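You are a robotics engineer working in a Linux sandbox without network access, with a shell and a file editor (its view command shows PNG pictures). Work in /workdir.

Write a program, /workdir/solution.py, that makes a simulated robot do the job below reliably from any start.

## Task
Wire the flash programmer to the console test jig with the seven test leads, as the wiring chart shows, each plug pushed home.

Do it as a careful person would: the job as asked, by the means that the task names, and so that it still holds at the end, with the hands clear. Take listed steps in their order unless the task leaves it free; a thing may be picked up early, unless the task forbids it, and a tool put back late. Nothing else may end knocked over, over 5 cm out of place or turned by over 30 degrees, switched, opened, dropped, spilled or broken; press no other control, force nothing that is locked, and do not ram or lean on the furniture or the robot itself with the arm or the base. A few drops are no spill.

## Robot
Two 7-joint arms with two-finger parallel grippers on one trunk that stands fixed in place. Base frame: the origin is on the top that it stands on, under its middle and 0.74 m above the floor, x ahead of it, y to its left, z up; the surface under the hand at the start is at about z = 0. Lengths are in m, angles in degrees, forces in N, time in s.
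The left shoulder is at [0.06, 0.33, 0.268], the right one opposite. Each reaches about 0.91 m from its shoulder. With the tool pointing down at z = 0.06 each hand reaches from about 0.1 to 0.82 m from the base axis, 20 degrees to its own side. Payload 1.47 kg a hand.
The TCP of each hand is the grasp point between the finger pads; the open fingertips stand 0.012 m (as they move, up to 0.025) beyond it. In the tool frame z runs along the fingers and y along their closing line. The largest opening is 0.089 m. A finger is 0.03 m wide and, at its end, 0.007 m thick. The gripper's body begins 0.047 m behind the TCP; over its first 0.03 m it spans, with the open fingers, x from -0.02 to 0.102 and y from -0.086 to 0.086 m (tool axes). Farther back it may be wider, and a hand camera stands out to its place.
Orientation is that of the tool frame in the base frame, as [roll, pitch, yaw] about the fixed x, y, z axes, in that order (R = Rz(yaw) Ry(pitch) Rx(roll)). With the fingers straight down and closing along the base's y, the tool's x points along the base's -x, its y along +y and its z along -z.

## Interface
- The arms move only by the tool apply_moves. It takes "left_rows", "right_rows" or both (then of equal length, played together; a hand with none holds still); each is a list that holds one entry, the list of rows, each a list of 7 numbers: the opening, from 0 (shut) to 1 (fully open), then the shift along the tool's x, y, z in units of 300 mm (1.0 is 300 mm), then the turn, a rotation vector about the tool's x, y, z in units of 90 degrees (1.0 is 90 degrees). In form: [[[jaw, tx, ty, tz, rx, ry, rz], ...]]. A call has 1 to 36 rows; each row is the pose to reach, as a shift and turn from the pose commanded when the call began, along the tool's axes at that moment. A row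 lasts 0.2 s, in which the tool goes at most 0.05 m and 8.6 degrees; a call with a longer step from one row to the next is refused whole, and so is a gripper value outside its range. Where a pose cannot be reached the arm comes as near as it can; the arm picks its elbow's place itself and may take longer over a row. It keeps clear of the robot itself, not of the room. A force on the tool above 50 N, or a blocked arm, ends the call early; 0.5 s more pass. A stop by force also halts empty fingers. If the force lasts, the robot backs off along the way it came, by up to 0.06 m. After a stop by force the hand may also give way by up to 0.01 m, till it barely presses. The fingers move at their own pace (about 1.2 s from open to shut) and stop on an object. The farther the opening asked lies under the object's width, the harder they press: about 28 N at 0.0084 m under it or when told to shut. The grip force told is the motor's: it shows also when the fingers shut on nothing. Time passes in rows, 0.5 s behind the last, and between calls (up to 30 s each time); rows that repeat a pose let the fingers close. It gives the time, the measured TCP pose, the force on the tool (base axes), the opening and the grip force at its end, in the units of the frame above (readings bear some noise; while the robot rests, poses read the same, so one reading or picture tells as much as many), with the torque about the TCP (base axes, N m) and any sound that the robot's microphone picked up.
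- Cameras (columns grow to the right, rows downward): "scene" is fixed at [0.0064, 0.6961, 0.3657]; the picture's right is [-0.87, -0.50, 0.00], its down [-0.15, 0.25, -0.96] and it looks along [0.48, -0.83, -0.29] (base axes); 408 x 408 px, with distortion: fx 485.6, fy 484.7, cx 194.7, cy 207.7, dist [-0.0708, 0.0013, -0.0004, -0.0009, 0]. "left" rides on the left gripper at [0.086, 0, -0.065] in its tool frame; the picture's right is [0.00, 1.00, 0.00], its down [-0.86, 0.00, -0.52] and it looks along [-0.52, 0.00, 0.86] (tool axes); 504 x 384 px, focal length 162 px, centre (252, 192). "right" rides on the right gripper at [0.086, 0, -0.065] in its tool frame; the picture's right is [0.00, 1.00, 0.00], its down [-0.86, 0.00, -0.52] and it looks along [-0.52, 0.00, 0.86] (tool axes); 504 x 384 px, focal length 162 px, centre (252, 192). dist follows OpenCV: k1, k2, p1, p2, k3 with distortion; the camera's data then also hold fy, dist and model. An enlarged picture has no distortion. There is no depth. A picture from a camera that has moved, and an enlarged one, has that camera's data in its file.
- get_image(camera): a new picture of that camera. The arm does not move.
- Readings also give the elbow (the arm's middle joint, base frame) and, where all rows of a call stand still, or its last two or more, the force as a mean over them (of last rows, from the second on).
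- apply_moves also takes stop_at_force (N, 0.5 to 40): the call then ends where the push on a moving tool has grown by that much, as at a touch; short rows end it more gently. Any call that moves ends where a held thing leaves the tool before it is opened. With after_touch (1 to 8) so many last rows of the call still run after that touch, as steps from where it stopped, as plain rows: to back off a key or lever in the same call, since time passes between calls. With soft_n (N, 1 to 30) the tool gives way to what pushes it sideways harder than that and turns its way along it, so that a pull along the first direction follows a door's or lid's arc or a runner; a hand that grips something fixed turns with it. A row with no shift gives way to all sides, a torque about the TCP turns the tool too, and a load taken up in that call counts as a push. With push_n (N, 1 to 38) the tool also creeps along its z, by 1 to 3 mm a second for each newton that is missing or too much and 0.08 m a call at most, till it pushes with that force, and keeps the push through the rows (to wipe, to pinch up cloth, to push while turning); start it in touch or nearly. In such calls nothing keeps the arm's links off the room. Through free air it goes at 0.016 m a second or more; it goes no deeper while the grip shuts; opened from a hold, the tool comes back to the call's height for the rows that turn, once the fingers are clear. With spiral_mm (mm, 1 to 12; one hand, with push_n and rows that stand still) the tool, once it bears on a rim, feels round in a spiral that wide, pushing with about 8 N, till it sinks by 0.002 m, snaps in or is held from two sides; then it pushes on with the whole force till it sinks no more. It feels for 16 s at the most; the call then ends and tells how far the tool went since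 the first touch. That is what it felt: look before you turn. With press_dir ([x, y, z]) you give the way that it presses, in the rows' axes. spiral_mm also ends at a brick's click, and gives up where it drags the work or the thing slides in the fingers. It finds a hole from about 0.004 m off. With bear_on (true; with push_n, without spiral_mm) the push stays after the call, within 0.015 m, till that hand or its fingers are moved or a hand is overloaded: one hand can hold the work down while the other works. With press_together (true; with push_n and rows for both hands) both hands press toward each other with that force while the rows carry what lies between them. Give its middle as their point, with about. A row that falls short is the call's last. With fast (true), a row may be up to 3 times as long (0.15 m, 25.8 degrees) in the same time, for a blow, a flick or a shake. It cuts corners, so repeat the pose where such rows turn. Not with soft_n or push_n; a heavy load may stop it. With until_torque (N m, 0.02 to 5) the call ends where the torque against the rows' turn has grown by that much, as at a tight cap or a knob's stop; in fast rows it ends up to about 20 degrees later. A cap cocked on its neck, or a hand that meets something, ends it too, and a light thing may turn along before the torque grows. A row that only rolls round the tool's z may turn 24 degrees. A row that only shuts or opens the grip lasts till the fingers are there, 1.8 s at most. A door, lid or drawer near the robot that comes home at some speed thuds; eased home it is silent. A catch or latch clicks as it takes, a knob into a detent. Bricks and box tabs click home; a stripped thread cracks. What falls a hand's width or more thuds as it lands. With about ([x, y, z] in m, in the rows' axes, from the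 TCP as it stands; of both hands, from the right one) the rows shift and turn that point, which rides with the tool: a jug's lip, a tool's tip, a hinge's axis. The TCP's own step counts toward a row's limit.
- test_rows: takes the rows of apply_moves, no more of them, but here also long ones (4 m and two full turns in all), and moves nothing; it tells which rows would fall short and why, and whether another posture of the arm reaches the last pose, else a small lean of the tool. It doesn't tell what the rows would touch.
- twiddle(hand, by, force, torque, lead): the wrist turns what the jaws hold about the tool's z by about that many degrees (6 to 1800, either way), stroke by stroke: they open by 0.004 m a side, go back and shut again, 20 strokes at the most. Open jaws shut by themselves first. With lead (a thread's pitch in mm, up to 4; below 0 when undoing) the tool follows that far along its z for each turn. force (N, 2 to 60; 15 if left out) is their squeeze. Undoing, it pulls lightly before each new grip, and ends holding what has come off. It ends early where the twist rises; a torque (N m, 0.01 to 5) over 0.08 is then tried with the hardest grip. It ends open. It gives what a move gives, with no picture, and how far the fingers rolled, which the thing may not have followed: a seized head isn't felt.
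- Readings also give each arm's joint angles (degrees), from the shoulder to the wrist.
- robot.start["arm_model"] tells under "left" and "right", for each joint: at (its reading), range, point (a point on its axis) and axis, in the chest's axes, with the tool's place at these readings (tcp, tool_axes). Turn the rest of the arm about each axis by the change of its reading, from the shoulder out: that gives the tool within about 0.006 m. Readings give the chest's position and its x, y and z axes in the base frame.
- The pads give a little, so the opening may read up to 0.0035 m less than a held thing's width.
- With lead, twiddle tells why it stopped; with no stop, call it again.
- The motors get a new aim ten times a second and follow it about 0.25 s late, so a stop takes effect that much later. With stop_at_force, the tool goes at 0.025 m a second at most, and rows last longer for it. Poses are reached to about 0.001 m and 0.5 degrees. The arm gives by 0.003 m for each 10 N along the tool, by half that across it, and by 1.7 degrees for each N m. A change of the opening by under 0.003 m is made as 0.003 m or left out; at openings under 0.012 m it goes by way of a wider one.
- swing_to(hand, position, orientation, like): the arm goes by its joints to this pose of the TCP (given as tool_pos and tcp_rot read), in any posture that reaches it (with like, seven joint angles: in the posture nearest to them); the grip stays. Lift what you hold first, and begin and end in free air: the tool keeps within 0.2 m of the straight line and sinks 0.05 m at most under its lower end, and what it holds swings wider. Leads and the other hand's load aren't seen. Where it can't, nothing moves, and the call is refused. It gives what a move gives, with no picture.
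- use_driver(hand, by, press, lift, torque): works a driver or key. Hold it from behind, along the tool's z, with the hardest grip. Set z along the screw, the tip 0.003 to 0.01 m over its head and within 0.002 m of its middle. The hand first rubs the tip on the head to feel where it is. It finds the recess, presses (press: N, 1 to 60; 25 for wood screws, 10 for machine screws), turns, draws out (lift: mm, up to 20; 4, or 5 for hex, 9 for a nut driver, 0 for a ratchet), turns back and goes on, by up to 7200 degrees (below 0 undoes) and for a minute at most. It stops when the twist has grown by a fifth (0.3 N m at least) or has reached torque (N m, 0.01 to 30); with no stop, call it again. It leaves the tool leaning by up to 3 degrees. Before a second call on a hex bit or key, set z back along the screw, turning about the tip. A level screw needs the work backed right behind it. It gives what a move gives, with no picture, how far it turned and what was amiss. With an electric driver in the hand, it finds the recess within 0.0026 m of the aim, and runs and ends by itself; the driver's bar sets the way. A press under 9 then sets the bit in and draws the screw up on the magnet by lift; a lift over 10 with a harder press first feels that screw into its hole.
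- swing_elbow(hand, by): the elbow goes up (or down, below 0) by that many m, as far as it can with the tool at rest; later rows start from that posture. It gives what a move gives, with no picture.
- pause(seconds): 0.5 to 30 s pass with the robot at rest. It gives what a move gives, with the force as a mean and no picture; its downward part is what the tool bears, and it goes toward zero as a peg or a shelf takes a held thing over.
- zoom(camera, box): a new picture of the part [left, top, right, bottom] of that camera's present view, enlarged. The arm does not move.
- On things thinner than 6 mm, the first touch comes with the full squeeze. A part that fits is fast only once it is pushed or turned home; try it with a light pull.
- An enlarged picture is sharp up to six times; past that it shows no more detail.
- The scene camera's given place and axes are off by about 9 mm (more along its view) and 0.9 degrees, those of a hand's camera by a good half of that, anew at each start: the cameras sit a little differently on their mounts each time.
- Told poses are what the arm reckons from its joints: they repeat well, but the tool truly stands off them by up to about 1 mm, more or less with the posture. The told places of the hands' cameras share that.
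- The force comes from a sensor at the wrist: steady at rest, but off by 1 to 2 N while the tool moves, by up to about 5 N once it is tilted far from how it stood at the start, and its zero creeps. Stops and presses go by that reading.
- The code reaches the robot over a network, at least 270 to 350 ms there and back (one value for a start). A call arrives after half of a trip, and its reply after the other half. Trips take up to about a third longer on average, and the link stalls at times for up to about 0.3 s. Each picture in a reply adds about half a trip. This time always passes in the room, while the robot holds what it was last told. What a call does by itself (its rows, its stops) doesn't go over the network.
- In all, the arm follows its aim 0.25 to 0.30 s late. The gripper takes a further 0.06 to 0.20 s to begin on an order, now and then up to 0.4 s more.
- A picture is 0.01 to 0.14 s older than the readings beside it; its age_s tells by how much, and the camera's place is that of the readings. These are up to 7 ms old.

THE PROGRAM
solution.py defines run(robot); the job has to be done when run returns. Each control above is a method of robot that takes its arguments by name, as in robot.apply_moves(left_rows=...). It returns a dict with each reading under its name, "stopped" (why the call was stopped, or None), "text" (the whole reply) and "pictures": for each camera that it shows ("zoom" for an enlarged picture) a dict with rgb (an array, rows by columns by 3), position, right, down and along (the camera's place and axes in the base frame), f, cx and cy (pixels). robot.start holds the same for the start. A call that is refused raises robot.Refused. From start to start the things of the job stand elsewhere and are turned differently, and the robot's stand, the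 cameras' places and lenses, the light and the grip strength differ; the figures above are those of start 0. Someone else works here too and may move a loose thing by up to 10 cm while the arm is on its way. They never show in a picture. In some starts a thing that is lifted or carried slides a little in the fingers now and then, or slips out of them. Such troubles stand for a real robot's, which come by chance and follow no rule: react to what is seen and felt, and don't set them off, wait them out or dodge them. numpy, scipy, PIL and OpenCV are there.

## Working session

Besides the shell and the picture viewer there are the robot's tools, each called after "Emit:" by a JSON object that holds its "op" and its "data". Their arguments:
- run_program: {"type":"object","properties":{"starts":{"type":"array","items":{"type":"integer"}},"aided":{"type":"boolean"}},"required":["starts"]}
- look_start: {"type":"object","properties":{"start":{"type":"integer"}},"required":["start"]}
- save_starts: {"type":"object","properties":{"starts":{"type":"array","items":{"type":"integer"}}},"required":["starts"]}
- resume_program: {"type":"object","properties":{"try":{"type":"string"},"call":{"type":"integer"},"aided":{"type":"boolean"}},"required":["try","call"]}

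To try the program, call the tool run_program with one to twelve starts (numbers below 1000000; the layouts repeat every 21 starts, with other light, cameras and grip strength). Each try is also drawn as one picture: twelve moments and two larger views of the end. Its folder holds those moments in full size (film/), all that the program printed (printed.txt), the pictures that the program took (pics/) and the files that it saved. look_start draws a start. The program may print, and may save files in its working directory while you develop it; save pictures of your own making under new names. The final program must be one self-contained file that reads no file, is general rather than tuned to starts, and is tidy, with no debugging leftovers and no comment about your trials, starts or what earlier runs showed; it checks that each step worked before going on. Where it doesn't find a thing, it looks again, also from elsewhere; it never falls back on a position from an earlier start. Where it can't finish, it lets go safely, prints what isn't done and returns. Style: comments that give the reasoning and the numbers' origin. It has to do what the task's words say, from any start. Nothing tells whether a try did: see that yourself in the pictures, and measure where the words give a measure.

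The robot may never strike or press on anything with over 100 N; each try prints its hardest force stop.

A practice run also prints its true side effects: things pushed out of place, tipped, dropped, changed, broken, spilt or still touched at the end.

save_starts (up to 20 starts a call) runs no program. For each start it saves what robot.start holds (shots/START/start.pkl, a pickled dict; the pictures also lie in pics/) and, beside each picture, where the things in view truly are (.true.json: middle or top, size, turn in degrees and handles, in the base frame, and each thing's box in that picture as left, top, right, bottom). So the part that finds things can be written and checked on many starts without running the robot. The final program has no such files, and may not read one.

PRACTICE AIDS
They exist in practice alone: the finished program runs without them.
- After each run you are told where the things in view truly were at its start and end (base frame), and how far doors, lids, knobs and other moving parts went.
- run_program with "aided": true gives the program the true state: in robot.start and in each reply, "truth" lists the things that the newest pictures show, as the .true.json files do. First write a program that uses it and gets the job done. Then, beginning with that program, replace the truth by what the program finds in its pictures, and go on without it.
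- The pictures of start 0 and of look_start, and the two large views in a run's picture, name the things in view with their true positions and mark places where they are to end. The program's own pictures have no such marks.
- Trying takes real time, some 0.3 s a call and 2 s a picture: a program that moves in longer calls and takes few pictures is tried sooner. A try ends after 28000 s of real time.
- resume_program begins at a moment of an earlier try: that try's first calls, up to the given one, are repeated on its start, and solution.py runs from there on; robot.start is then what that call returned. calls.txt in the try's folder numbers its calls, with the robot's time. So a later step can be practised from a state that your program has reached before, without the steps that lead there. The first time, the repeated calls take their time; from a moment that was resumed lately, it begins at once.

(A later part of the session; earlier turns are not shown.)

```bash
cd /workdir && ls && wc -l parts/*.py && cat build.sh && cat parts/10_head.py parts/20_arm.py
```

```text
__pycache__
build.sh
dev
lg.py
lg.sh
lgs.sh
parts
pics
runs
shots
solution.py
start0
view
  148 parts/10_head.py
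  167 parts/20_arm.py
  205 parts/30_box.py
   80 parts/40_chart.py
  252 parts/50_bench.py
  584 parts/60_job.py
 1436 total
#!/bin/sh
cd /workdir && cat parts/*.py dev/rec.py > solution.py && python -m py_compile solution.py && echo built
"""Wire the flash programmer to the console test jig with the seven test leads.

The robot finds the two rows of sockets, corrects its hand cameras on them and
reads the wiring chart.  Then it repeats: look over the bench, take a plug that
lies free (or first draw one out by its cable), push it home and check it.
The left hand serves the programmer and the right hand the jig.

Lengths are in m, forces in N and angles in degrees, in the base frame.
"""
import re
from collections import Counter
from dataclasses import dataclass

import cv2
import numpy as np
from scipy import ndimage
from scipy.optimize import least_squares, linear_sum_assignment, minimize
from scipy.spatial.transform import Rotation

HANDS = ("left", "right")
SIDE = {"left": 1, "right": -1}
OTHER = {"left": "right", "right": "left"}
UP = np.array([0.0, 0.0, 1.0])

# Hues of the coloured leads, once a picture is balanced on the grey bench.
HUES = {"red": 1, "orange": 20, "yellow": 45, "green": 128, "blue": 225}
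COLOURS = (*HUES, "black", "white")

# Both boxes, as measured in rectified pictures.
SOCKETS = 7
SOCKET_PITCH = 0.030
SOCKET_Z = 0.030
BOX_HALF_LENGTH = 0.114
BOX_DEPTH = 0.082
BOX_TOP = 0.055

# A plug, along its axis from the middle of its square body, measured likewise.
PLUG_HALF_WIDTH = 0.0055
BODY_HALF_LENGTH = 0.012
PIN_TIP = 0.026
CONE_END = -0.022
CABLE_RADIUS = 0.0016
CABLE_LENGTH = 0.42

# The gripper, from the robot's data sheet.
FULL_OPENING = 0.089
FINGERTIP = 0.025           # beyond the TCP when the fingers are nearly shut

# Middle and radius of what the robot itself stands on: its two arms and its camera's pole.
ROBOT_FEET = [(np.array([0.06, 0.33, 0]), 0.068), (np.array([0.06, -0.33, 0]), 0.068), (np.array([0.02, 0, 0]), 0.075)]


class Trouble(Exception):
    """A step did not go as it should; the text says what was seen or felt."""


# ---------------------------------------------------------------- geometry

def heading(yaw):
    angle = np.radians(yaw)
    return np.stack([np.cos(angle), np.sin(angle), 0 * angle], -1)


def bearing(vector):
    return np.degrees(np.arctan2(vector[..., 1], vector[..., 0]))


def wrap(angle):
    return (angle + 180) % 360 - 180


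def at_height(points, z):
    return np.asarray(points) * [1, 1, 0] + z * UP


def apart(first, second):
    """Distance as seen from above."""
    return np.linalg.norm((first - second)[..., :2], axis=-1)


def tool_down(yaw=0.0, pitch=0.0, roll=0.0):
    """Fingers down, the camera looking towards yaw; pitch leans the fingers that way, roll to the left of it."""
    turn = Rotation.from_euler("ZYX", [yaw, -pitch, roll], degrees=True)
    return turn.as_matrix() @ np.diag([-1.0, 1.0, -1.0])


def lattice(origin, across, down, columns, rows):
    """Points of a plane, laid out as the pixels of a picture."""
    return origin + columns[None, :, None] * across + rows[:, None, None] * down


def span(half, step):
    count = int(round(half / step))
    return np.arange(-count, count + 1) * step


class View:
    """A picture with its camera.  mount is the camera's shift and turn (rad) off its told place."""

    def __init__(self, picture, mount):
        self.picture = picture
        self.rgb = picture["rgb"]
        told = Rotation.from_matrix(np.column_stack([picture[k] for k in ("right", "down", "along")]))
        self.position = np.asarray(picture["position"]) + told.apply(mount[:3])
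        self.axes = (told * Rotation.from_rotvec(mount[3:])).as_matrix()
        self.focal = picture["f"]
        self.centre = np.array([picture["cx"], picture["cy"]]) - 0.5

    def project(self, points):
        local = (points - self.position) @ self.axes
        return local[..., :2] / np.maximum(local[..., 2:], 1e-3) * self.focal + self.centre

    def on_level(self, pixels, z):
        """Where the rays of these pixels meet the height z."""
        flat = (np.asarray(pixels, float) - self.centre) / self.focal
        rays = np.concatenate([flat, np.ones(flat.shape[:-1] + (1,))], -1) @ self.axes.T
        return self.position + rays * (z - self.position[2]) / rays[..., 2:]

    def sample(self, points):
        """The picture's colours at a lattice of points."""
        pixels = self.project(points).astype(np.float32)
        return cv2.remap(self.rgb, pixels, None, cv2.INTER_LINEAR, borderMode=cv2.BORDER_REPLICATE)

    def shows(self, points):
        pixels = self.project(points)
        return ((pixels >= 0) & (pixels < self.rgb.shape[1::-1])).all(-1)

    def behind_fingers(self, points):
        """The nearly shut fingers fill a wedge that begins a little under the picture's middle."""
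        right, down = np.moveaxis((self.project(points) - self.centre) / self.focal, -1, 0)
        return (down > 0.08) & (np.abs(right) < 0.15 + 0.5 * down)

    def grey(self, points):
        return self.sample(points).mean(2, dtype=np.float32)


def best_match(image, template):
    """Best correlation of a template, and its place in pixels off the image's middle (right, down)."""
    scores = cv2.matchTemplate(image, template, cv2.TM_CCOEFF_NORMED)
    _, score, _, (column, row) = cv2.minMaxLoc(scores[1:-1, 1:-1])
    offset = []
    for index, size, (before, peak, after) in ((column, scores.shape[1], scores[row + 1, column:column + 3]),
                                               (row, scores.shape[0], scores[row:row + 3, column + 1])):
        fraction = (after - before) / (2 * max(2 * peak - before - after, 1e-6))
        offset.append(index + 1 + np.clip(fraction, -1, 1) - (size - 1) / 2)
    return score, np.array(offset)


# ---------------------------------------------------------------- arms

# Joint angles of three postures; the same angles give mirror images on the two arms.
# Parked, the elbow is up and the camera overlooks the hand's half of the bench.
PARKED = np.array([17.0, -16, -3, 121, 3, 90, -166])
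# With the wrist turned over, its 76 mm offset points at the shoulder instead of away from it,
# so the hand gets nearer to the arm's foot.  By way of the halfway posture the hand stays high.
HALF_TURNED = np.array([0.0, -15, 12, 140, -85, 0, -70])
TURNED_OVER = np.array([-45.0, -14, 58, 142, -163, -45, 40])
# The yaws that the last joint allows, counted outwards from the line from shoulder to hand, with the
# wrist plain and turned over.  Beyond them the robot would swing its elbow out, where a wall may stand.
WRIST_RANGES = {False: (8, 230), True: (-130, 190)}


class Arm:
    """One arm with its gripper and hand camera."""

    def __init__(self, robot, hand, sounds):
        self.robot, self.hand, self.side, self.sounds = robot, hand, SIDE[hand], sounds
        model = robot.start["arm_model"][hand]
        chest = np.array(robot.start["chest position"])
        self.model_joints = np.array(model["at"])
        self.model_points = np.array(model["point"]) + chest
        self.model_axes = np.array(model["axis"])
        self.model_tool = np.array(model["tcp"]) + chest, np.array(model["tool_axes"]).T
        self.shoulder = at_height(self.model_points[0], 0)
        self.mount, self.bench_colour = np.zeros(6), None
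        self.take_readings(robot.start)
        self.opening, self.carrying = self.width, False

    def take_readings(self, reply):
        def reading(name):
            return reply[f"{self.hand}_{name}"]
        self.position = np.array(reading("tool_pos"))
        self.axes = Rotation.from_euler("xyz", reading("tcp_rot"), degrees=True).as_matrix()
        self.joints = np.array(reading("joint angles"))
        self.width = reading("grip_width")
        self.force = np.array(reply.get(f"{self.hand}_mean force", reading("wrist_force")))
        self.stopped = reply["stopped"]
        self.sounds += re.findall(r"snap|pop", str(reply.get("heard", "")))
        self.aim = self.position, self.axes

    def look(self, box):
        return View(self.robot.zoom(camera=self.hand, box=list(box))["pictures"]["zoom"], self.mount)

    def move(self, *legs, loaded=False, **options):
        """Go through the legs in one call.

        Rows count from the pose last commanded.  In free air that is the measured pose; a loaded
        arm is bent away from it, so there the last aim is used.
        """
        origin, origin_axes = self.aim if loaded else (self.position, self.axes)
        position, axes, opening, poses = origin, origin_axes, self.opening, []
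        for leg in legs:
            shift = np.zeros(3) if leg.position is None else leg.position - position
            turn = np.zeros(3) if leg.axes is None else Rotation.from_matrix(leg.axes @ axes.T).as_rotvec()
            opening = opening if leg.opening is None else leg.opening
            count = int(max(np.linalg.norm(shift) / leg.step, np.degrees(np.linalg.norm(turn)) / 8.2)) + 1
            for part in [*np.arange(1, count + 1) / count, *[1] * leg.rest]:
                poses.append((position + part * shift, Rotation.from_rotvec(part * turn).as_matrix() @ axes, opening))
            position, axes, _ = poses[-1]
        for first in range(0, len(poses), 36):
            batch = poses[first:first + 36]
            rows = [np.r_[min(gap / FULL_OPENING, 1), (place - origin) @ origin_axes / 0.3,
                          Rotation.from_matrix(origin_axes.T @ turned).as_rotvec(degrees=True) / 90].tolist()
                    for place, turned, gap in batch]
            self.take_readings(self.robot.apply_moves(**{f"{self.hand}_rows": [rows]}, **options))
            origin, origin_axes, self.opening = batch[-1]
            if self.stopped:
                return
            self.aim = origin, origin_axes

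    def travel(self, *legs, **options):
        """A move through free air, which has to arrive."""
        self.move(*legs, **options)
        if self.stopped:
            raise Trouble(self.stopped)
        if np.linalg.norm(self.position - self.aim[0]) > 0.008:
            raise Trouble(f"the {self.hand} hand fell short of its aim")

    @property
    def turned_over(self):
        return bool(self.joints[5] < 5)

    def wrist_turn(self, yaw, position, turned_over):
        """A yaw as the wrist counts it."""
        middle = np.mean(WRIST_RANGES[turned_over])
        return middle + wrap(self.side * (yaw - bearing(position - self.shoulder)) - middle)

    def reach(self, points, turned_over):
        """How far points lie inside the part of the bench where this hand works with its fingers down.

        The bounds were taken with test_rows.  Turned over, the elbow nears the trunk as the hand goes inboard.
        """
        radius, inboard = apart(points, self.shoulder), -self.side * bearing(points - self.shoulder)
        nearest, farthest = (np.interp(inboard, [30, 80], [0.152, 0.21]), 0.55) if turned_over else (0.23, 0.6)
        return np.minimum.reduce([radius - nearest, farthest - radius, self.side * points[..., 1] + 0.08, points[..., 0] - 0.11])

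    def best_reach(self, points):
        return np.maximum(self.reach(points, False), self.reach(points, True))

    def can_reach(self, positions, yaws, turned_over):
        least, most = WRIST_RANGES[turned_over]
        turns = self.wrist_turn(yaws, positions, turned_over)
        return (self.reach(positions, turned_over) > 0) & (least < turns) & (turns < most)

    def way_to(self, position, yaw, step=0.045):
        """Legs to a pose with the fingers down, turning the way round that the wrist can."""
        start = at_height(self.position, max(self.position[2], position[2]))
        halfway = (start + position) / 2
        turn = (self.wrist_turn(bearing(-self.axes[:, 0]), start, self.turned_over)
                + self.wrist_turn(yaw, position, self.turned_over)) / 2
        return (Leg(start, step=step), Leg(halfway, tool_down(bearing(halfway - self.shoulder) + self.side * turn), step=step),
                Leg(position, tool_down(yaw), step=step, rest=1))

    def pose_at(self, joints):
        """The tool's position and axes at these joint angles."""
        turns = Rotation.from_rotvec(self.model_axes * np.radians(joints - self.model_joints)[:, None]).as_matrix()
        turn, shift = np.eye(3), np.zeros(3)
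        for step, point in zip(turns, self.model_points):
            shift, turn = shift + turn @ (point - step @ point), turn @ step
        return turn @ self.model_tool[0] + shift, turn @ self.model_tool[1]

    def swing(self, joints, splits=2):
        """Go to a posture; where the robot finds no way, in two halves."""
        position, axes = self.pose_at(joints)
        angles = Rotation.from_matrix(axes).as_euler("xyz", degrees=True)
        try:
            self.take_readings(self.robot.swing_to(hand=self.hand, position=position.tolist(), orientation=angles.tolist(),
                                                   like=joints.tolist()))
        except self.robot.Refused:
            if not splits:
                raise
            self.swing((self.joints + joints) / 2, splits - 1)
            self.swing(joints, splits - 1)
        if self.stopped:
            raise Trouble(self.stopped)

    def get_ready(self, *poses):
        """Turn the parked wrist over, unless it reaches these (position, yaw) as it is; the first counts most."""
        plain, turned = ([self.can_reach(*pose, turned_over) for pose in poses] for turned_over in (False, True))
        if turned > plain:
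            self.swing(HALF_TURNED)
            self.swing(TURNED_OVER)

    def park(self):
        if np.abs(self.joints - PARKED).max() < 6:
            return
        if self.position[2] < 0.125:
            self.move(Leg(at_height(self.position, 0.14), step=0.025))
        if self.turned_over:
            if self.position[2] < 0.2:      # from far out the swing would sag
                self.move(Leg(at_height(self.pose_at(PARKED)[0], 0.14)))
            self.swing(HALF_TURNED)
        self.swing(PARKED)


@dataclass
class Leg:
    """A straight part of a move.  What is None stays as it is; rest counts rows of standing still."""
    position: np.ndarray = None
    axes: np.ndarray = None
    opening: float = None
    step: float = 0.045
    rest: int = 0
```

```bash
cd /workdir && cat parts/60_job.py | head -520
```

```text
# ---------------------------------------------------------------- the job

BOX_NAMES = {"left": "programmer", "right": "jig"}
MOST_STEPS = 36             # fourteen plugs, with ample room for drawing them out and for second attempts

# Parts of a hand camera's picture that are enlarged: left, top, right, bottom.
WIDE_VIEW = (84, 50, 420, 306)
FACE_VIEW = (126, 96, 378, 288)
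CHART_VIEW = (126, 70, 378, 262)
SURVEY_VIEW = (88, 0, 416, 250)
HOVER_VIEW = (168, 100, 336, 228)
SOCKET_VIEW = (126, 140, 378, 332)
TOP_VIEW = (102, 0, 402, 229)

# Heights of the TCP.  At the first two the fingertips clear the boxes, at the third the loose plugs.
HOVER_Z = 0.095
CARRY_Z = 0.087
DRAG_Z = 0.041

# A plug is held behind its middle, so that its body sticks out 4 mm from the 30 mm wide fingers.
GRIP_BACK = 0.0075
GRIP_DEPTH = 0.022          # from the TCP to the plug's axis, which leaves the fingertips 2.5 mm over the bench
PLUG_OPENING = 0.019        # leaves the fingers room between two plugs in their sockets
CABLE_OPENING = 0.014
# What the opening reads with one plug between the pads: at least, at most, and at most if it is held by its edges.
PLUG_WIDTHS = 0.0095, 0.0122, 0.0162
TAUT = 3.2                  # N; a lead that pulls with 5 N drags a box along, and with 8 N its other plug out

# The fingers' and knuckles' outline at PLUG_OPENING, in tool axes.
HAND_OUTLINE = np.array([[x, side * y, z] for x in (-0.016, 0, 0.016) for side in (-1, 1)
                         for y, z in ((0.005, 0.025), (0.0225, 0.0175), (0.026, -0.010), (0.031, -0.019), (0.0365, -0.027))])


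@dataclass
class Grasp:
    """How to take a plug that lies on the bench; bold, if it is to be tried in spite of what lies against it."""
    middle: np.ndarray
    yaw: float
    roll: float = 0.0
    bold: bool = False

    @property
    def axes(self):
        return tool_down(self.yaw, 0, self.roll)

    @property
    def tcp(self):
        return self.middle - GRIP_BACK * heading(self.yaw) - GRIP_DEPTH * self.axes[:, 2]


def grip_point(box, index, depth, pin_in):
    """The TCP when the pin of a plug, held at this depth, is pin_in inside a socket."""
    return box.socket(index) + (pin_in - PIN_TIP - GRIP_BACK) * box.inward + depth * UP


def trail(chain, targets):
    """Where a chain lies after its last point is dragged straight to each target: each link follows the next."""
    lengths = apart(chain[1:], chain[:-1])
    chains = np.repeat(chain[None], len(targets), axis=0)
    for part in np.linspace(0, 1, 21)[1:]:
        chains[:, -1] = chain[-1] + part * (targets - chain[-1])
        for index in reversed(range(len(lengths))):
            link = chains[:, index] - chains[:, index + 1]
            chains[:, index] = chains[:, index + 1] + lengths[index] * heading(bearing(link))
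    return chains


class Job:
    def __init__(self, robot):
        self.robot, self.sounds = robot, []
        self.arms = {hand: Arm(robot, hand, self.sounds) for hand in HANDS}
        self.boxes, self.wiring, self.bench = {}, {}, None
        self.home = set()           # (colour, hand) of the plugs that are in
        self.ajar = {}              # how far those stand out that are only partly in
        self.firmed = set()         # and which have had their second push
        self.failures = []          # where grips have gone wrong
        self.troubles = Counter()   # and how often each lead has given trouble

    def park(self):
        for arm in self.arms.values():
            arm.park()

    # ---- getting to know the scene

    def calibrate(self, arm, first_look):
        """Find this hand's box, and look at its rings from several sides to correct the camera's mount."""
        arm.travel(Leg(first_look, tool_down(0, 20), 0.0, rest=1))
        view = arm.look(WIDE_VIEW)
        box, sightings = find_box(view, BOX_NAMES[arm.hand])
        shots = [(view.picture, sightings)]
        box.pose, mount, scatter = fit_mount(box, arm.mount, shots)
        for yaw, pitch, back, z in ((0, 22, 0.03, 0.105), (0, 0, 0, 0.10), (45, 10, 0, 0.11), (-12, 12, 0.04, 0.14)):
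            yaw *= arm.side
            arm.travel(Leg(at_height(box.pose, z) - back * heading(yaw), tool_down(yaw, pitch), rest=1))
            picture = arm.look(FACE_VIEW).picture
            shots.append((picture, box.sight_rings(View(picture, mount))))
            if len(shots[-1][1]) < 4:
                raise Trouble(f"the {box.name}'s sockets are not where they seemed to be")
            box.pose, mount, scatter = fit_mount(box, mount, shots)
        note('CAL', arm.hand, box.pose, mount, scatter)
        if scatter > 1.2:       # a good fit leaves under 0.6 pixels
            raise Trouble(f"the views of the {box.name} do not agree")
        box.memorise([View(picture, mount) for picture, _ in shots])
        self.boxes[arm.hand], arm.mount = box, mount

    def look_at_chart(self, arm, offset):
        """The chart leans behind the gap between the boxes."""
        arm.travel(Leg(at_height(self.boxes["left"].pose, 0) + offset, tool_down(0, 28), rest=1))
        self.wiring = read_chart(arm.look(CHART_VIEW), self.boxes)

    def prepare(self):
        def from_several_places(step, arm, places):
            for place in places:
                try:
                    return step(arm, np.array(place))
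                except Trouble as trouble:
                    print(f"Looking again: {trouble}")
                    last = trouble
            raise last

        self.park()
        for hand in ("right", "left"):
            arm = self.arms[hand]
            from_several_places(self.calibrate, arm, [(x, arm.side * y, 0.16) for x, y in (
                (0.36, 0.135), (0.33, 0.09), (0.40, 0.2), (0.28, 0.13), (0.43, 0.05), (0.36, 0.27))])
            if hand == "left":
                from_several_places(self.look_at_chart, arm, [(0.05, -0.10, 0.28), (0.02, -0.13, 0.29), (0.02, -0.06, 0.30),
                                                              (-0.03, -0.18, 0.30), (0.09, -0.02, 0.31)])
            arm.park()

    def seat(self, colour, hand):
        """The middle and yaw of a plug that is home."""
        box = self.boxes[hand]
        return box.socket(self.wiring[colour][hand]) - BODY_HALF_LENGTH * box.inward, box.yaw

    def map_bench(self, views):
        self.bench = Bench(views, self.boxes, np.array([0.26, -0.02, 0]), 0.26, 0.48)
        dump(self)

    def survey(self):
        """Look over the bench from both parked hands."""
        views = [self.arms[hand].look(SURVEY_VIEW) for hand in HANDS]
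        for hand, view in zip(HANDS, views):
            self.boxes[hand].follow(view)
            self.arms[hand].bench_colour = np.median(view.rgb, axis=(0, 1))
        self.map_bench(views)

    def survey_from(self, x, z):
        """Add a look from over the middle of the bench."""
        y = np.mean([box.pose[1] for box in self.boxes.values()])
        arm = self.arms["left" if y > 0 else "right"]
        arm.move(Leg(np.array([x, y, z]), rest=1))
        view = arm.look(SURVEY_VIEW)
        arm.park()
        self.map_bench([*self.bench.views[:2], view])

    # ---- planning

    def room(self, points):
        """Whether sets of points (the last axis but one) keep off the boxes, their plugs and the robot's feet."""
        free = np.ones(points.shape[:-1], bool)
        for box in self.boxes.values():
            free &= (box.distance(points) > 0.002) | (points[..., 2] > BOX_TOP + 0.003)
        for middle, yaw in (self.seat(*plug) for plug in self.home):
            for back in (0, 0.015, 0.03):
                free &= (apart(points, middle - back * heading(yaw)) > 0.012) | (points[..., 2] > SOCKET_Z + 0.01)
        for foot, radius in ROBOT_FEET:
            free &= apart(points, foot) > radius + 0.01
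        return free.all(-1)

    def failed_at(self, points, within=0.012):
        return sum(apart(points, place) < within for place in self.failures)

    def plug_grasp(self, arm, end, bold):
        """The way to take a plug where it lies, or None."""
        if bold or not (any(self.bench.hemmed_in(end.colour, end.position, end.yaw)) or self.failed_at(end.position)):
            for roll in (0, 10, -10):       # leaning the hand away gets it nearer to a box
                grasp = Grasp(end.position, end.yaw, roll, bold)
                if (any(arm.can_reach(grasp.tcp, end.yaw, turned_over) for turned_over in WRIST_RANGES)
                        and self.room(grasp.tcp + 0.0015 * UP + HAND_OUTLINE @ grasp.axes.T)):
                    return grasp
        note('NOGRASP', end.colour, end.position, *[w for w, f in zip(('covered', 'crowded', 'reach', 'failed'), (*self.bench.hemmed_in(end.colour, end.position, end.yaw), arm.best_reach(end.position) < 0, self.failed_at(end.position))) if f])
        return None

    def places(self, arm, turned_over, colour, cable):
        """A grid of places to which a hand may bring a lead that has this much cable up to its other end."""
        points = self.bench.points[::10, ::10].reshape(-1, 3)
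        good = (arm.reach(points, turned_over) > 0.005) & (np.abs(points[:, 1]) < 0.4)
        good &= ~ndimage.maximum_filter(self.bench.bulky[::10, ::10], 9).ravel()
        for hand, box in self.boxes.items():
            good &= (box.distance(points) > 0.075) & (points[:, 0] < box.pose[0])
            good &= SIDE[hand] * (points[:, 1] - box.pose[1]) < 0.21       # the leads' own part of the bench
            if (colour, hand) in self.home:
                good &= apart(points, self.seat(colour, hand)[0]) < cable - 0.03
        return points[good]

    def rate_places(self, arm, clearance, middles, yaws):
        """How well plugs would lie at these poses for a hand to take them; 1 is the best.

        Other leads close behind a plug count too: they lift its cable and tip it onto its pin.
        """
        def free(back, front, enough):
            return np.minimum(self.bench.at(clearance, patch(middles, yaws, back, front, 0, 0.008)).min(-1) / enough, 1)

        rating = 0.75 * free(-0.024, 0.016, 0.02) + 0.25 * free(-0.064, -0.032, 0.008)
        rating -= 30 * np.maximum(0.025 - arm.best_reach(middles), 0) + 0.4 * self.failed_at(middles, 0.025)
        for box in self.boxes.values():
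            rating -= 30 * np.maximum(0.07 - box.distance(middles), 0)
        return rating

    def plan_draw(self, end, taker):
        """Where to pinch a cable and drag it, for its plug to come to lie well for the hand taker.

        Returns (arm, point, the cable's yaw there, target, by how much the cable turns on the way), or None.
        """
        bench, plans = self.bench, []
        clearance = bench.clearance(end.colour, end.path)
        # Dragged across a lead that is fast at both ends, a cable hitches round it.
        fast = [colour for colour in COLOURS if all((colour, hand) in self.home for hand in HANDS)]
        loops = ndimage.maximum_filter(sum((bench.shares[colour] for colour in fast), 0 * clearance), 5)
        for index in range(9, LEAD_LINKS - 30, 3):
            point, yaw = end.path[index], bearing(end.path[index - 2] - end.path[index + 2])
            arm = max(self.arms.values(), key=lambda arm: min(arm.best_reach(point), 0.01) + 0.001 * (arm is taker))
            turned_over = bool(arm.reach(point, False) <= 0)
            gap = bench.at(clearance, patch(point, yaw, -0.017, 0.017, 0)).min()
            shown = bench.at(bench.shares[end.colour], end.path[index - 2:index + 3]).min()
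            hand = at_height(point, FINGERTIP) + HAND_OUTLINE @ tool_down(yaw).T
            targets = self.places(arm, turned_over, end.colour, (LEAD_LINKS - index) * LINK)
            # A cable can be pulled, but hardly pushed.
            targets = targets[(apart(targets, point) > 0.04) & (apart(targets, point) < 0.2)
                              & (np.abs(wrap(bearing(point - targets) - yaw)) < 95)
                              & (arm.reach((targets + point) / 2, turned_over) > 0)]
            if arm.best_reach(point) < 0 or gap < 0.005 or shown < 0.2 or not self.room(hand) or not len(targets):
                continue
            chains = trail(end.path[np.r_[0, 6:index + 1:3]], targets)
            ways = point + np.linspace(0.05, 1, 40)[:, None, None] * (targets - point)
            ratings = (self.rate_places(taker, clearance, chains[:, 0], bearing(chains[:, 0] - chains[:, 1]))
                       + np.minimum(apart(chains[:, 0], end.position) / 0.03, 1) - 0.5 * (bench.at(loops, ways).max(0) > 0.6)
                       + 2 * min(gap / 0.016, 1) - 2 * apart(targets, point) - 3 * index * LINK - self.failed_at(point))
            plug, target = chains[ratings.argmax(), [0, -1]]
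            plans.append((ratings.max(), (arm, point, yaw, target, wrap(bearing(plug - target) - yaw))))
            note('   plan', index, gap, ratings.max(), targets[ratings.argmax()], chains[ratings.argmax(), 0])
        return max(plans, key=lambda plan: plan[0])[1] if plans else None

    def loose_leads(self):
        """For each unfinished lead its (end, hand) pairs.

        Leads near the boxes come first, before others hang over them, and first of all, on its own, an end
        that lies close against a box.  A lead that keeps failing waits a round.
        """
        def cramped(end):
            return end.seen * max(0.04 - min(box.distance(end.position) for box in self.boxes.values()), 0)

        def urgency(pair):
            end = pair[0]
            return -(self.troubles[end.colour] // 4), end.position[0] if end.seen else 0.3

        leads = []
        for colour in COLOURS:
            hands = [hand for hand in HANDS if (colour, hand) not in self.home]
            if hands and self.troubles[colour] < 12:
                ends = self.bench.loose_ends(colour, [self.seat(colour, hand) for hand in HANDS if hand not in hands])
                pairs = zip(sorted(ends, key=lambda end: -end.position[1]), hands)
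                leads += [sorted(pairs, key=urgency, reverse=True)] * bool(ends)
        first = [[(end, hand)] for lead in leads for end, hand in lead if cramped(end) and self.troubles[end.colour] < 4]
        return sorted(first, key=lambda lead: -cramped(lead[0][0])) + sorted(leads, key=lambda lead: urgency(lead[0]), reverse=True)

    def first_step(self, unseen_too, bold=False):
        """The most urgent step that the map allows, as (method, arm, place, ..., colour), or None."""
        for lead in self.loose_leads():
            for end, hand in lead:
                grasp = end.seen and self.plug_grasp(self.arms[hand], end, bold)
                if grasp:
                    return self.connect, self.arms[hand], end.position, grasp, end.colour
            for end, hand in sorted(lead, key=lambda pair: not pair[0].seen):
                if not (end.seen or unseen_too):
                    note('UNSEEN', end.colour)
                    return None
                plan = self.plan_draw(end, self.arms[hand])
                if plan:
                    note('seen' if end.seen else 'unseen')
                    return self.draw, *plan, end.colour
        return None

    def next_step(self):
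        """Look, if need be from several places, and choose what to do."""
        if self.ajar:
            (colour, hand), gap = self.ajar.popitem()
            return self.push_again, self.arms[hand], self.seat(colour, hand)[0], gap, colour
        self.survey()
        step = self.first_step(unseen_too=False)
        for x, z in ((0.375, 0.29), (0.30, 0.22), (0.40, 0.18)):
            if step is None:
                self.survey_from(x, z)
                step = self.first_step(unseen_too=True)
        return step or self.first_step(unseen_too=True, bold=True)

    # ---- handling

    def hover(self, arm, point, yaw, opening):
        """A close look at a point of the bench, with the hand ready to come down on it."""
        legs = arm.way_to(at_height(point + 0.008 * heading(yaw), HOVER_Z), yaw)
        legs[1].opening = opening
        arm.travel(*legs[1:])
        return Bench([arm.look(HOVER_VIEW)], self.boxes, point, 0.08, 0.08)

    def lower(self, arm, position, axes=None):
        """Come straight down, slowly enough to stop at whatever is in the way."""
        arm.move(Leg(at_height(position, arm.position[2] - 0.005), axes), Leg(position, step=0.005, rest=1), stop_at_force=8)
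        if np.linalg.norm(arm.position - position) > 0.0045:
            raise Trouble(f"the {arm.hand} hand met something on its way down")

    def grip(self, arm, least, most):
        arm.move(Leg(opening=0.0, rest=2), loaded=True)
        if not least < arm.width < most:
            raise Trouble(f"the {arm.hand} fingers shut to {arm.width * 1000:.1f} mm")

    def carry(self, arm, *legs):
        """Move with a lead in the fingers, and stop if it comes taut."""
        arm.move(*legs, stop_at_force=TAUT)
        if arm.stopped:
            raise Trouble(f"the lead in the {arm.hand} hand did not come along")

    def let_go(self, arm):
        """Take the load off, open and rise."""
        arm.carrying = False
        arm.move(Leg(arm.position, arm.axes, rest=1), Leg(opening=PLUG_OPENING, rest=1),
                 Leg(arm.position + 0.02 * UP, step=0.01), Leg(at_height(arm.position, max(arm.position[2], 0.14))),
                 loaded=True)

    def draw(self, arm, point, yaw, target, bend, colour):
        """Pinch a cable and drag it, so that its plug comes out into the open."""
        turned_over = bool(arm.reach(point, False) <= 0)
        least, most = WRIST_RANGES[turned_over]
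        # The fingers grip as well either way round, so the wrist can keep to the middle of its range.
        yaw += 180 * (abs(arm.wrist_turn(yaw, point, turned_over) - (least + most) / 2) > 90)
        arm.get_ready((point, yaw))
        close = self.hover(arm, point, yaw, CABLE_OPENING)
        strength, point, yaw = close.fit_cable(colour, point, yaw)
        note('cable', strength, point, yaw)
        if strength < 0.45:
            raise Trouble(f"the {colour} cable is no longer there")
        point = close.views[0].on_level(close.views[0].project(point), CABLE_RADIUS)
        self.lower(arm, at_height(point, FINGERTIP), tool_down(yaw))
        self.grip(arm, 0.001, 0.005)
        turn = np.clip(arm.wrist_turn(yaw + bend, target, turned_over), least + 10, most - 10)
        last_yaw = bearing(target - arm.shoulder) + arm.side * turn
        self.carry(arm, *arm.way_to(at_height(target, DRAG_Z), last_yaw, step=0.008), Leg(at_height(target, DRAG_Z - 0.006)))
        self.let_go(arm)

    def pick(self, arm, grasp, colour):
        """Take a plug from the bench.  Returns how far its axis lies beyond the TCP."""
        close = self.hover(arm, grasp.middle, grasp.yaw, PLUG_OPENING)
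        plugs = [plug for plug in close.plugs(colour) if apart(plug[1], grasp.middle) < 0.015 and plug[0] > 0.4]
        note('hover', plugs)
        if not plugs:
            raise Trouble(f"the {colour} plug is no longer there")
        # The survey, which has traced the cable, is the surer about which end is the pin.
        turn = (plugs[0][2] - grasp.yaw + 90) % 180 - 90
        grasp.middle, grasp.yaw = close.fit_plug(colour, plugs[0][1], grasp.yaw + turn)
        note('fit', grasp.middle, grasp.yaw)
        if close.hemmed_in(colour, grasp.middle, grasp.yaw)[0] and not grasp.bold:
            raise Trouble(f"another lead hangs over the {colour} plug")
        # A bent cable tips its plug.  Held loosely and pressed onto the bench, the plug comes level.
        self.lower(arm, grasp.tcp + 0.003 * UP, grasp.axes)
        arm.move(Leg(opening=0.0092, rest=2), Leg(grasp.tcp - 0.0035 * UP, step=0.002, rest=2), loaded=True)
        note('press', arm.position[2] - grasp.tcp[2], arm.width, arm.force)
        self.grip(arm, PLUG_WIDTHS[0], PLUG_WIDTHS[2 if grasp.bold or self.troubles[colour] > 1 else 1])
        arm.carrying = True
        depth = (arm.width / 2 - arm.position[2]) / grasp.axes[2, 2]
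        arm.move(Leg(arm.position + 0.006 * UP, step=0.005, rest=1), loaded=True)
        return depth

    def put_down(self, arm, colour, near):
        """Carry the held plug to a bare spot, drawing its cable out straight behind it."""
        clearance = self.bench.clearance(colour, np.array([arm.position, arm.position + 0.04 * arm.axes[:, 0]]))
        places = self.places(arm, arm.turned_over, colour, CABLE_LENGTH)
        yaws = arm.side * np.arange(45.0, 136, 15)[:, None]
        ratings = (self.rate_places(arm, clearance, places, yaws) + arm.can_reach(places, yaws, arm.turned_over)
                   - 2 * apart(places, near) + arm.side * places[:, 1] - np.abs(yaws - arm.side * 80) / 400)
        turn, place = np.unravel_index(ratings.argmax(), ratings.shape)
        spot = Grasp(places[place], yaws[turn, 0])
        note('put down', spot.middle, spot.yaw, ratings.max())
        self.carry(arm, *arm.way_to(at_height(spot.tcp - 0.02 * heading(spot.yaw), CARRY_Z), spot.yaw, step=0.012),
                   Leg(spot.tcp + 0.015 * UP, step=0.012))

    def connect(self, arm, middle, grasp, colour):
        """Take a plug and push it home."""
        box, index = self.boxes[arm.hand], self.wiring[colour][arm.hand]
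        arm.get_ready((grasp.tcp, grasp.yaw), (grip_point(box, index, 0, 0), box.yaw))
        depth = self.pick(arm, grasp, colour)
        view = self.approach(arm, box, index)
        held = lattice(arm.position + (depth - 0.003) * arm.axes[:, 2], arm.axes[:, 1], arm.axes[:, 0],
                       span(0.002, 0.0005), span(0.013, 0.0005))
        if not looks_like(colour, view.sample(held), arm.bench_colour):
            raise Trouble(f"the plug in the {arm.hand} hand does not look {colour}")
        self.enter(arm, box, index, depth)
        self.push_in(arm, colour, grip_point(box, index, depth, 0))

    def push_again(self, arm, middle, gap, colour):
        """Take a plug that stands out of its socket, and push it home.  Within 3 mm it has snapped already."""
        box, index = self.boxes[arm.hand], self.wiring[colour][arm.hand]
        arm.get_ready((middle, box.yaw))
        arm.move(Leg(opening=PLUG_OPENING))
        self.approach(arm, box, index)
        self.lower(arm, grip_point(box, index, GRIP_DEPTH, PIN_TIP - BODY_HALF_LENGTH - gap - 0.001), tool_down(box.yaw))
        self.grip(arm, PLUG_WIDTHS[0], PLUG_WIDTHS[2])
        arm.carrying = gap > 0.003
        self.push_in(arm, colour, grip_point(box, index, GRIP_DEPTH, -0.001))

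    def approach(self, arm, box, index):
        """Go over the place in front of a socket and find the box anew from there."""
        self.carry(arm, *arm.way_to(at_height(grip_point(box, index, 0, -0.012), CARRY_Z), box.yaw, step=0.012))
        view = arm.look(SOCKET_VIEW)
        box.refine(view, index)
        return view

    def enter(self, arm, box, index, depth):
        """Feel the held plug's pin into its socket, up to where the spring contact begins, some 6 mm in."""
        def tcp(pin_in, aside, rise):
            return grip_point(box, index, depth + rise / 1000, pin_in) + aside / 1000 * box.rightward

        self.lower(arm, tcp(-0.007, 0, 1), tool_down(box.yaw))
        # The socket's chamfer takes the pin from 1.5 mm off.  These places, in mm aside and up, are tried in turn.
        misses = []
        for place in ((0, 1), (0, -2), (0, 4), (2.3, 1), (-2.3, 1), (0, -5), (2.3, -2), (-2.3, -2), (0, 7)):
            arm.move(Leg(tcp(-0.004, *place), step=0.005), Leg(tcp(0.0085, *place), step=0.002, rest=2), stop_at_force=8)
            pin_in = (arm.position - tcp(0, 0, 0)) @ box.inward
            note('entry', index, place[1] / 1000, pin_in, (arm.position - tcp(0, 0, 0)) @ box.rightward, (arm.position - tcp(0, 0, 0))[2], arm.force)
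            if arm.width < PLUG_WIDTHS[0]:
                raise Trouble(f"the plug has slipped from the {arm.hand} fingers")
            if pin_in > 0.004 or misses and pin_in > np.median(misses) + 0.003:
                return
            misses.append(pin_in)
            arm.move(Leg(tcp(-0.005, *place), step=0.005), loaded=True)
        arm.move(Leg(tcp(-0.012, 0, 1), step=0.005), loaded=True)
        raise Trouble(f"the pin did not find its socket in the {box.name}")

    def push_in(self, arm, colour, mouth):
        """Push a plug home while the other hand holds the box.  mouth is the TCP with the pin's tip at the socket."""
        box, index, holder = self.boxes[arm.hand], self.wiring[colour][arm.hand], self.arms[OTHER[arm.hand]]
        try:
            self.hold(holder, box, index)
            self.push(arm, box, index, mouth)
            self.home.add((colour, arm.hand))
            arm.carrying = False
            arm.move(Leg(opening=PLUG_OPENING), loaded=True)
        finally:
            if arm.carrying:
                arm.move(Leg(arm.position - 0.022 * box.inward, tool_down(box.yaw), step=0.004), loaded=True)
            self.release(holder, box)
        self.let_go(arm)

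    def hold(self, arm, box, index):
        """Press a box onto the bench with the shut fingers; on its own it slides sooner than a plug goes in.

        The hand leans far to its own side, with its camera uppermost, which leaves 2 cm both to the plugging
        hand and to the chart.  It keeps to the box's inner third, since the jig carries a circuit board beyond it.
        """
        inboard = -arm.side * box.rightward
        beside = (box.socket(index) - box.socket(SOCKETS // 2)) @ inboard + 0.085
        axes = tool_down(box.yaw + arm.side * 71, -52)
        touch = (at_height(box.pose, BOX_TOP) + np.clip(beside, 0.05, 0.1) * inboard
                 + np.interp(beside, [0.085, 0.13], [0.032, 0.06]) * box.inward)
        spot = touch - axes @ [-0.016, 0, FINGERTIP] + 0.004 * UP
        arm.travel(Leg(spot + 0.085 * inboard + 0.04 * UP, axes, 0.0), Leg(spot + 0.01 * UP, step=0.025),
                   Leg(spot, step=0.006, rest=1))
        # Under load the arm gives outwards, so pressing a little towards its shoulder makes the push upright.
        way = 0.4 * heading(bearing(arm.shoulder - spot)) - UP
        arm.move(Leg(rest=10), push_n=33, press_dir=(way / np.linalg.norm(way) @ arm.axes).tolist(), bear_on=True)
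        note('hold', arm.position - spot, arm.force, np.round(arm.joints))
        if arm.stopped or arm.force[2] < 12 or arm.position[2] < spot[2] - 0.015:
            raise Trouble(f"the {arm.hand} hand could not hold the {box.name}")

    def release(self, arm, box):
        """Take the holding hand back by the way it came."""
        above = arm.position + 0.02 * UP
        arm.move(Leg(above, step=0.01), Leg(above - 0.085 * arm.side * box.rightward + 0.025 * UP, step=0.03),
                 Leg(*arm.pose_at(PARKED), rest=1))

    def push(self, arm, box, index, mouth):
        """Push till the plug snaps in, at about 14 N.

        The arm acts as a spring of 1.7 N per mm, so aiming beyond the seat sets the force.  The aim's height is
        trimmed, at 3 N per mm, to bear lightly down: lifting would let the box slide.  A plug that sits askew in
        the fingers jams; it is rocked about the socket, first the way that its pin's height suggests.
        """
        start = arm.position + (0.0105 - (arm.position - mouth) @ box.inward) * box.inward
        pitches = (9, 18, -8) if start[2] > mouth[2] - 0.0005 else (-6, -12, 9)
        heard = len(self.sounds)
        rise = 0.0 if arm.turned_over else 0.0028       # with the wrist plain, the hand sinks as the arm gives
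        stages = [(0, 0.010), (0, 0.014), *((pitch, 0.012) for pitch in pitches)] if arm.carrying else [(0, 0.012)]
        for pitch, beyond in stages:
            axes = tool_down(box.yaw, pitch)
            aim = box.socket(index) + axes @ tool_down(box.yaw).T @ (start - box.socket(index))
            arm.move(Leg(aim + beyond * box.inward + rise * UP, axes, step=0.002, rest=2), loaded=True)
            rise += np.clip((arm.force[2] - 1) / 3000, -0.003, 0.003)
            note('push', pitch, beyond, (arm.position - mouth) @ box.inward, arm.force, 'T' * arm.turned_over, ' '.join(self.sounds[heard:]))
            if "snap" in self.sounds[heard:] or arm.stopped:
                break
        arm.move(Leg(arm.position - 0.001 * box.inward, step=0.004, rest=2), loaded=True)
        note('eased', (arm.position - mouth) @ box.inward, arm.force)
        if arm.carrying and self.sounds[heard:][-1:] != ["snap"]:
            raise Trouble(f"the plug did not snap into the {box.name}")

    def recover(self, arm, colour, origin):
        """Free the hand after a step has failed.  A plug is laid down towards where it came from, as its lead is slack there."""
        if arm.carrying and arm.width > 0.002:
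            try:
                self.put_down(arm, colour, (origin + arm.position) / 2)
            except (Trouble, self.robot.Refused) as trouble:
                print(f"Laying the {colour} plug down where it is: {trouble}")
            arm.move(Leg(at_height(arm.position, GRIP_DEPTH + PLUG_HALF_WIDTH + 0.002), step=0.005), stop_at_force=5)
        self.let_go(arm)

    def inspect(self, arm):
        """Check the plugs of this hand's box: aslant for sockets that are empty, from above for plugs that stand out."""
        box = self.boxes[arm.hand]
        box.follow(arm.look(SURVEY_VIEW))
```

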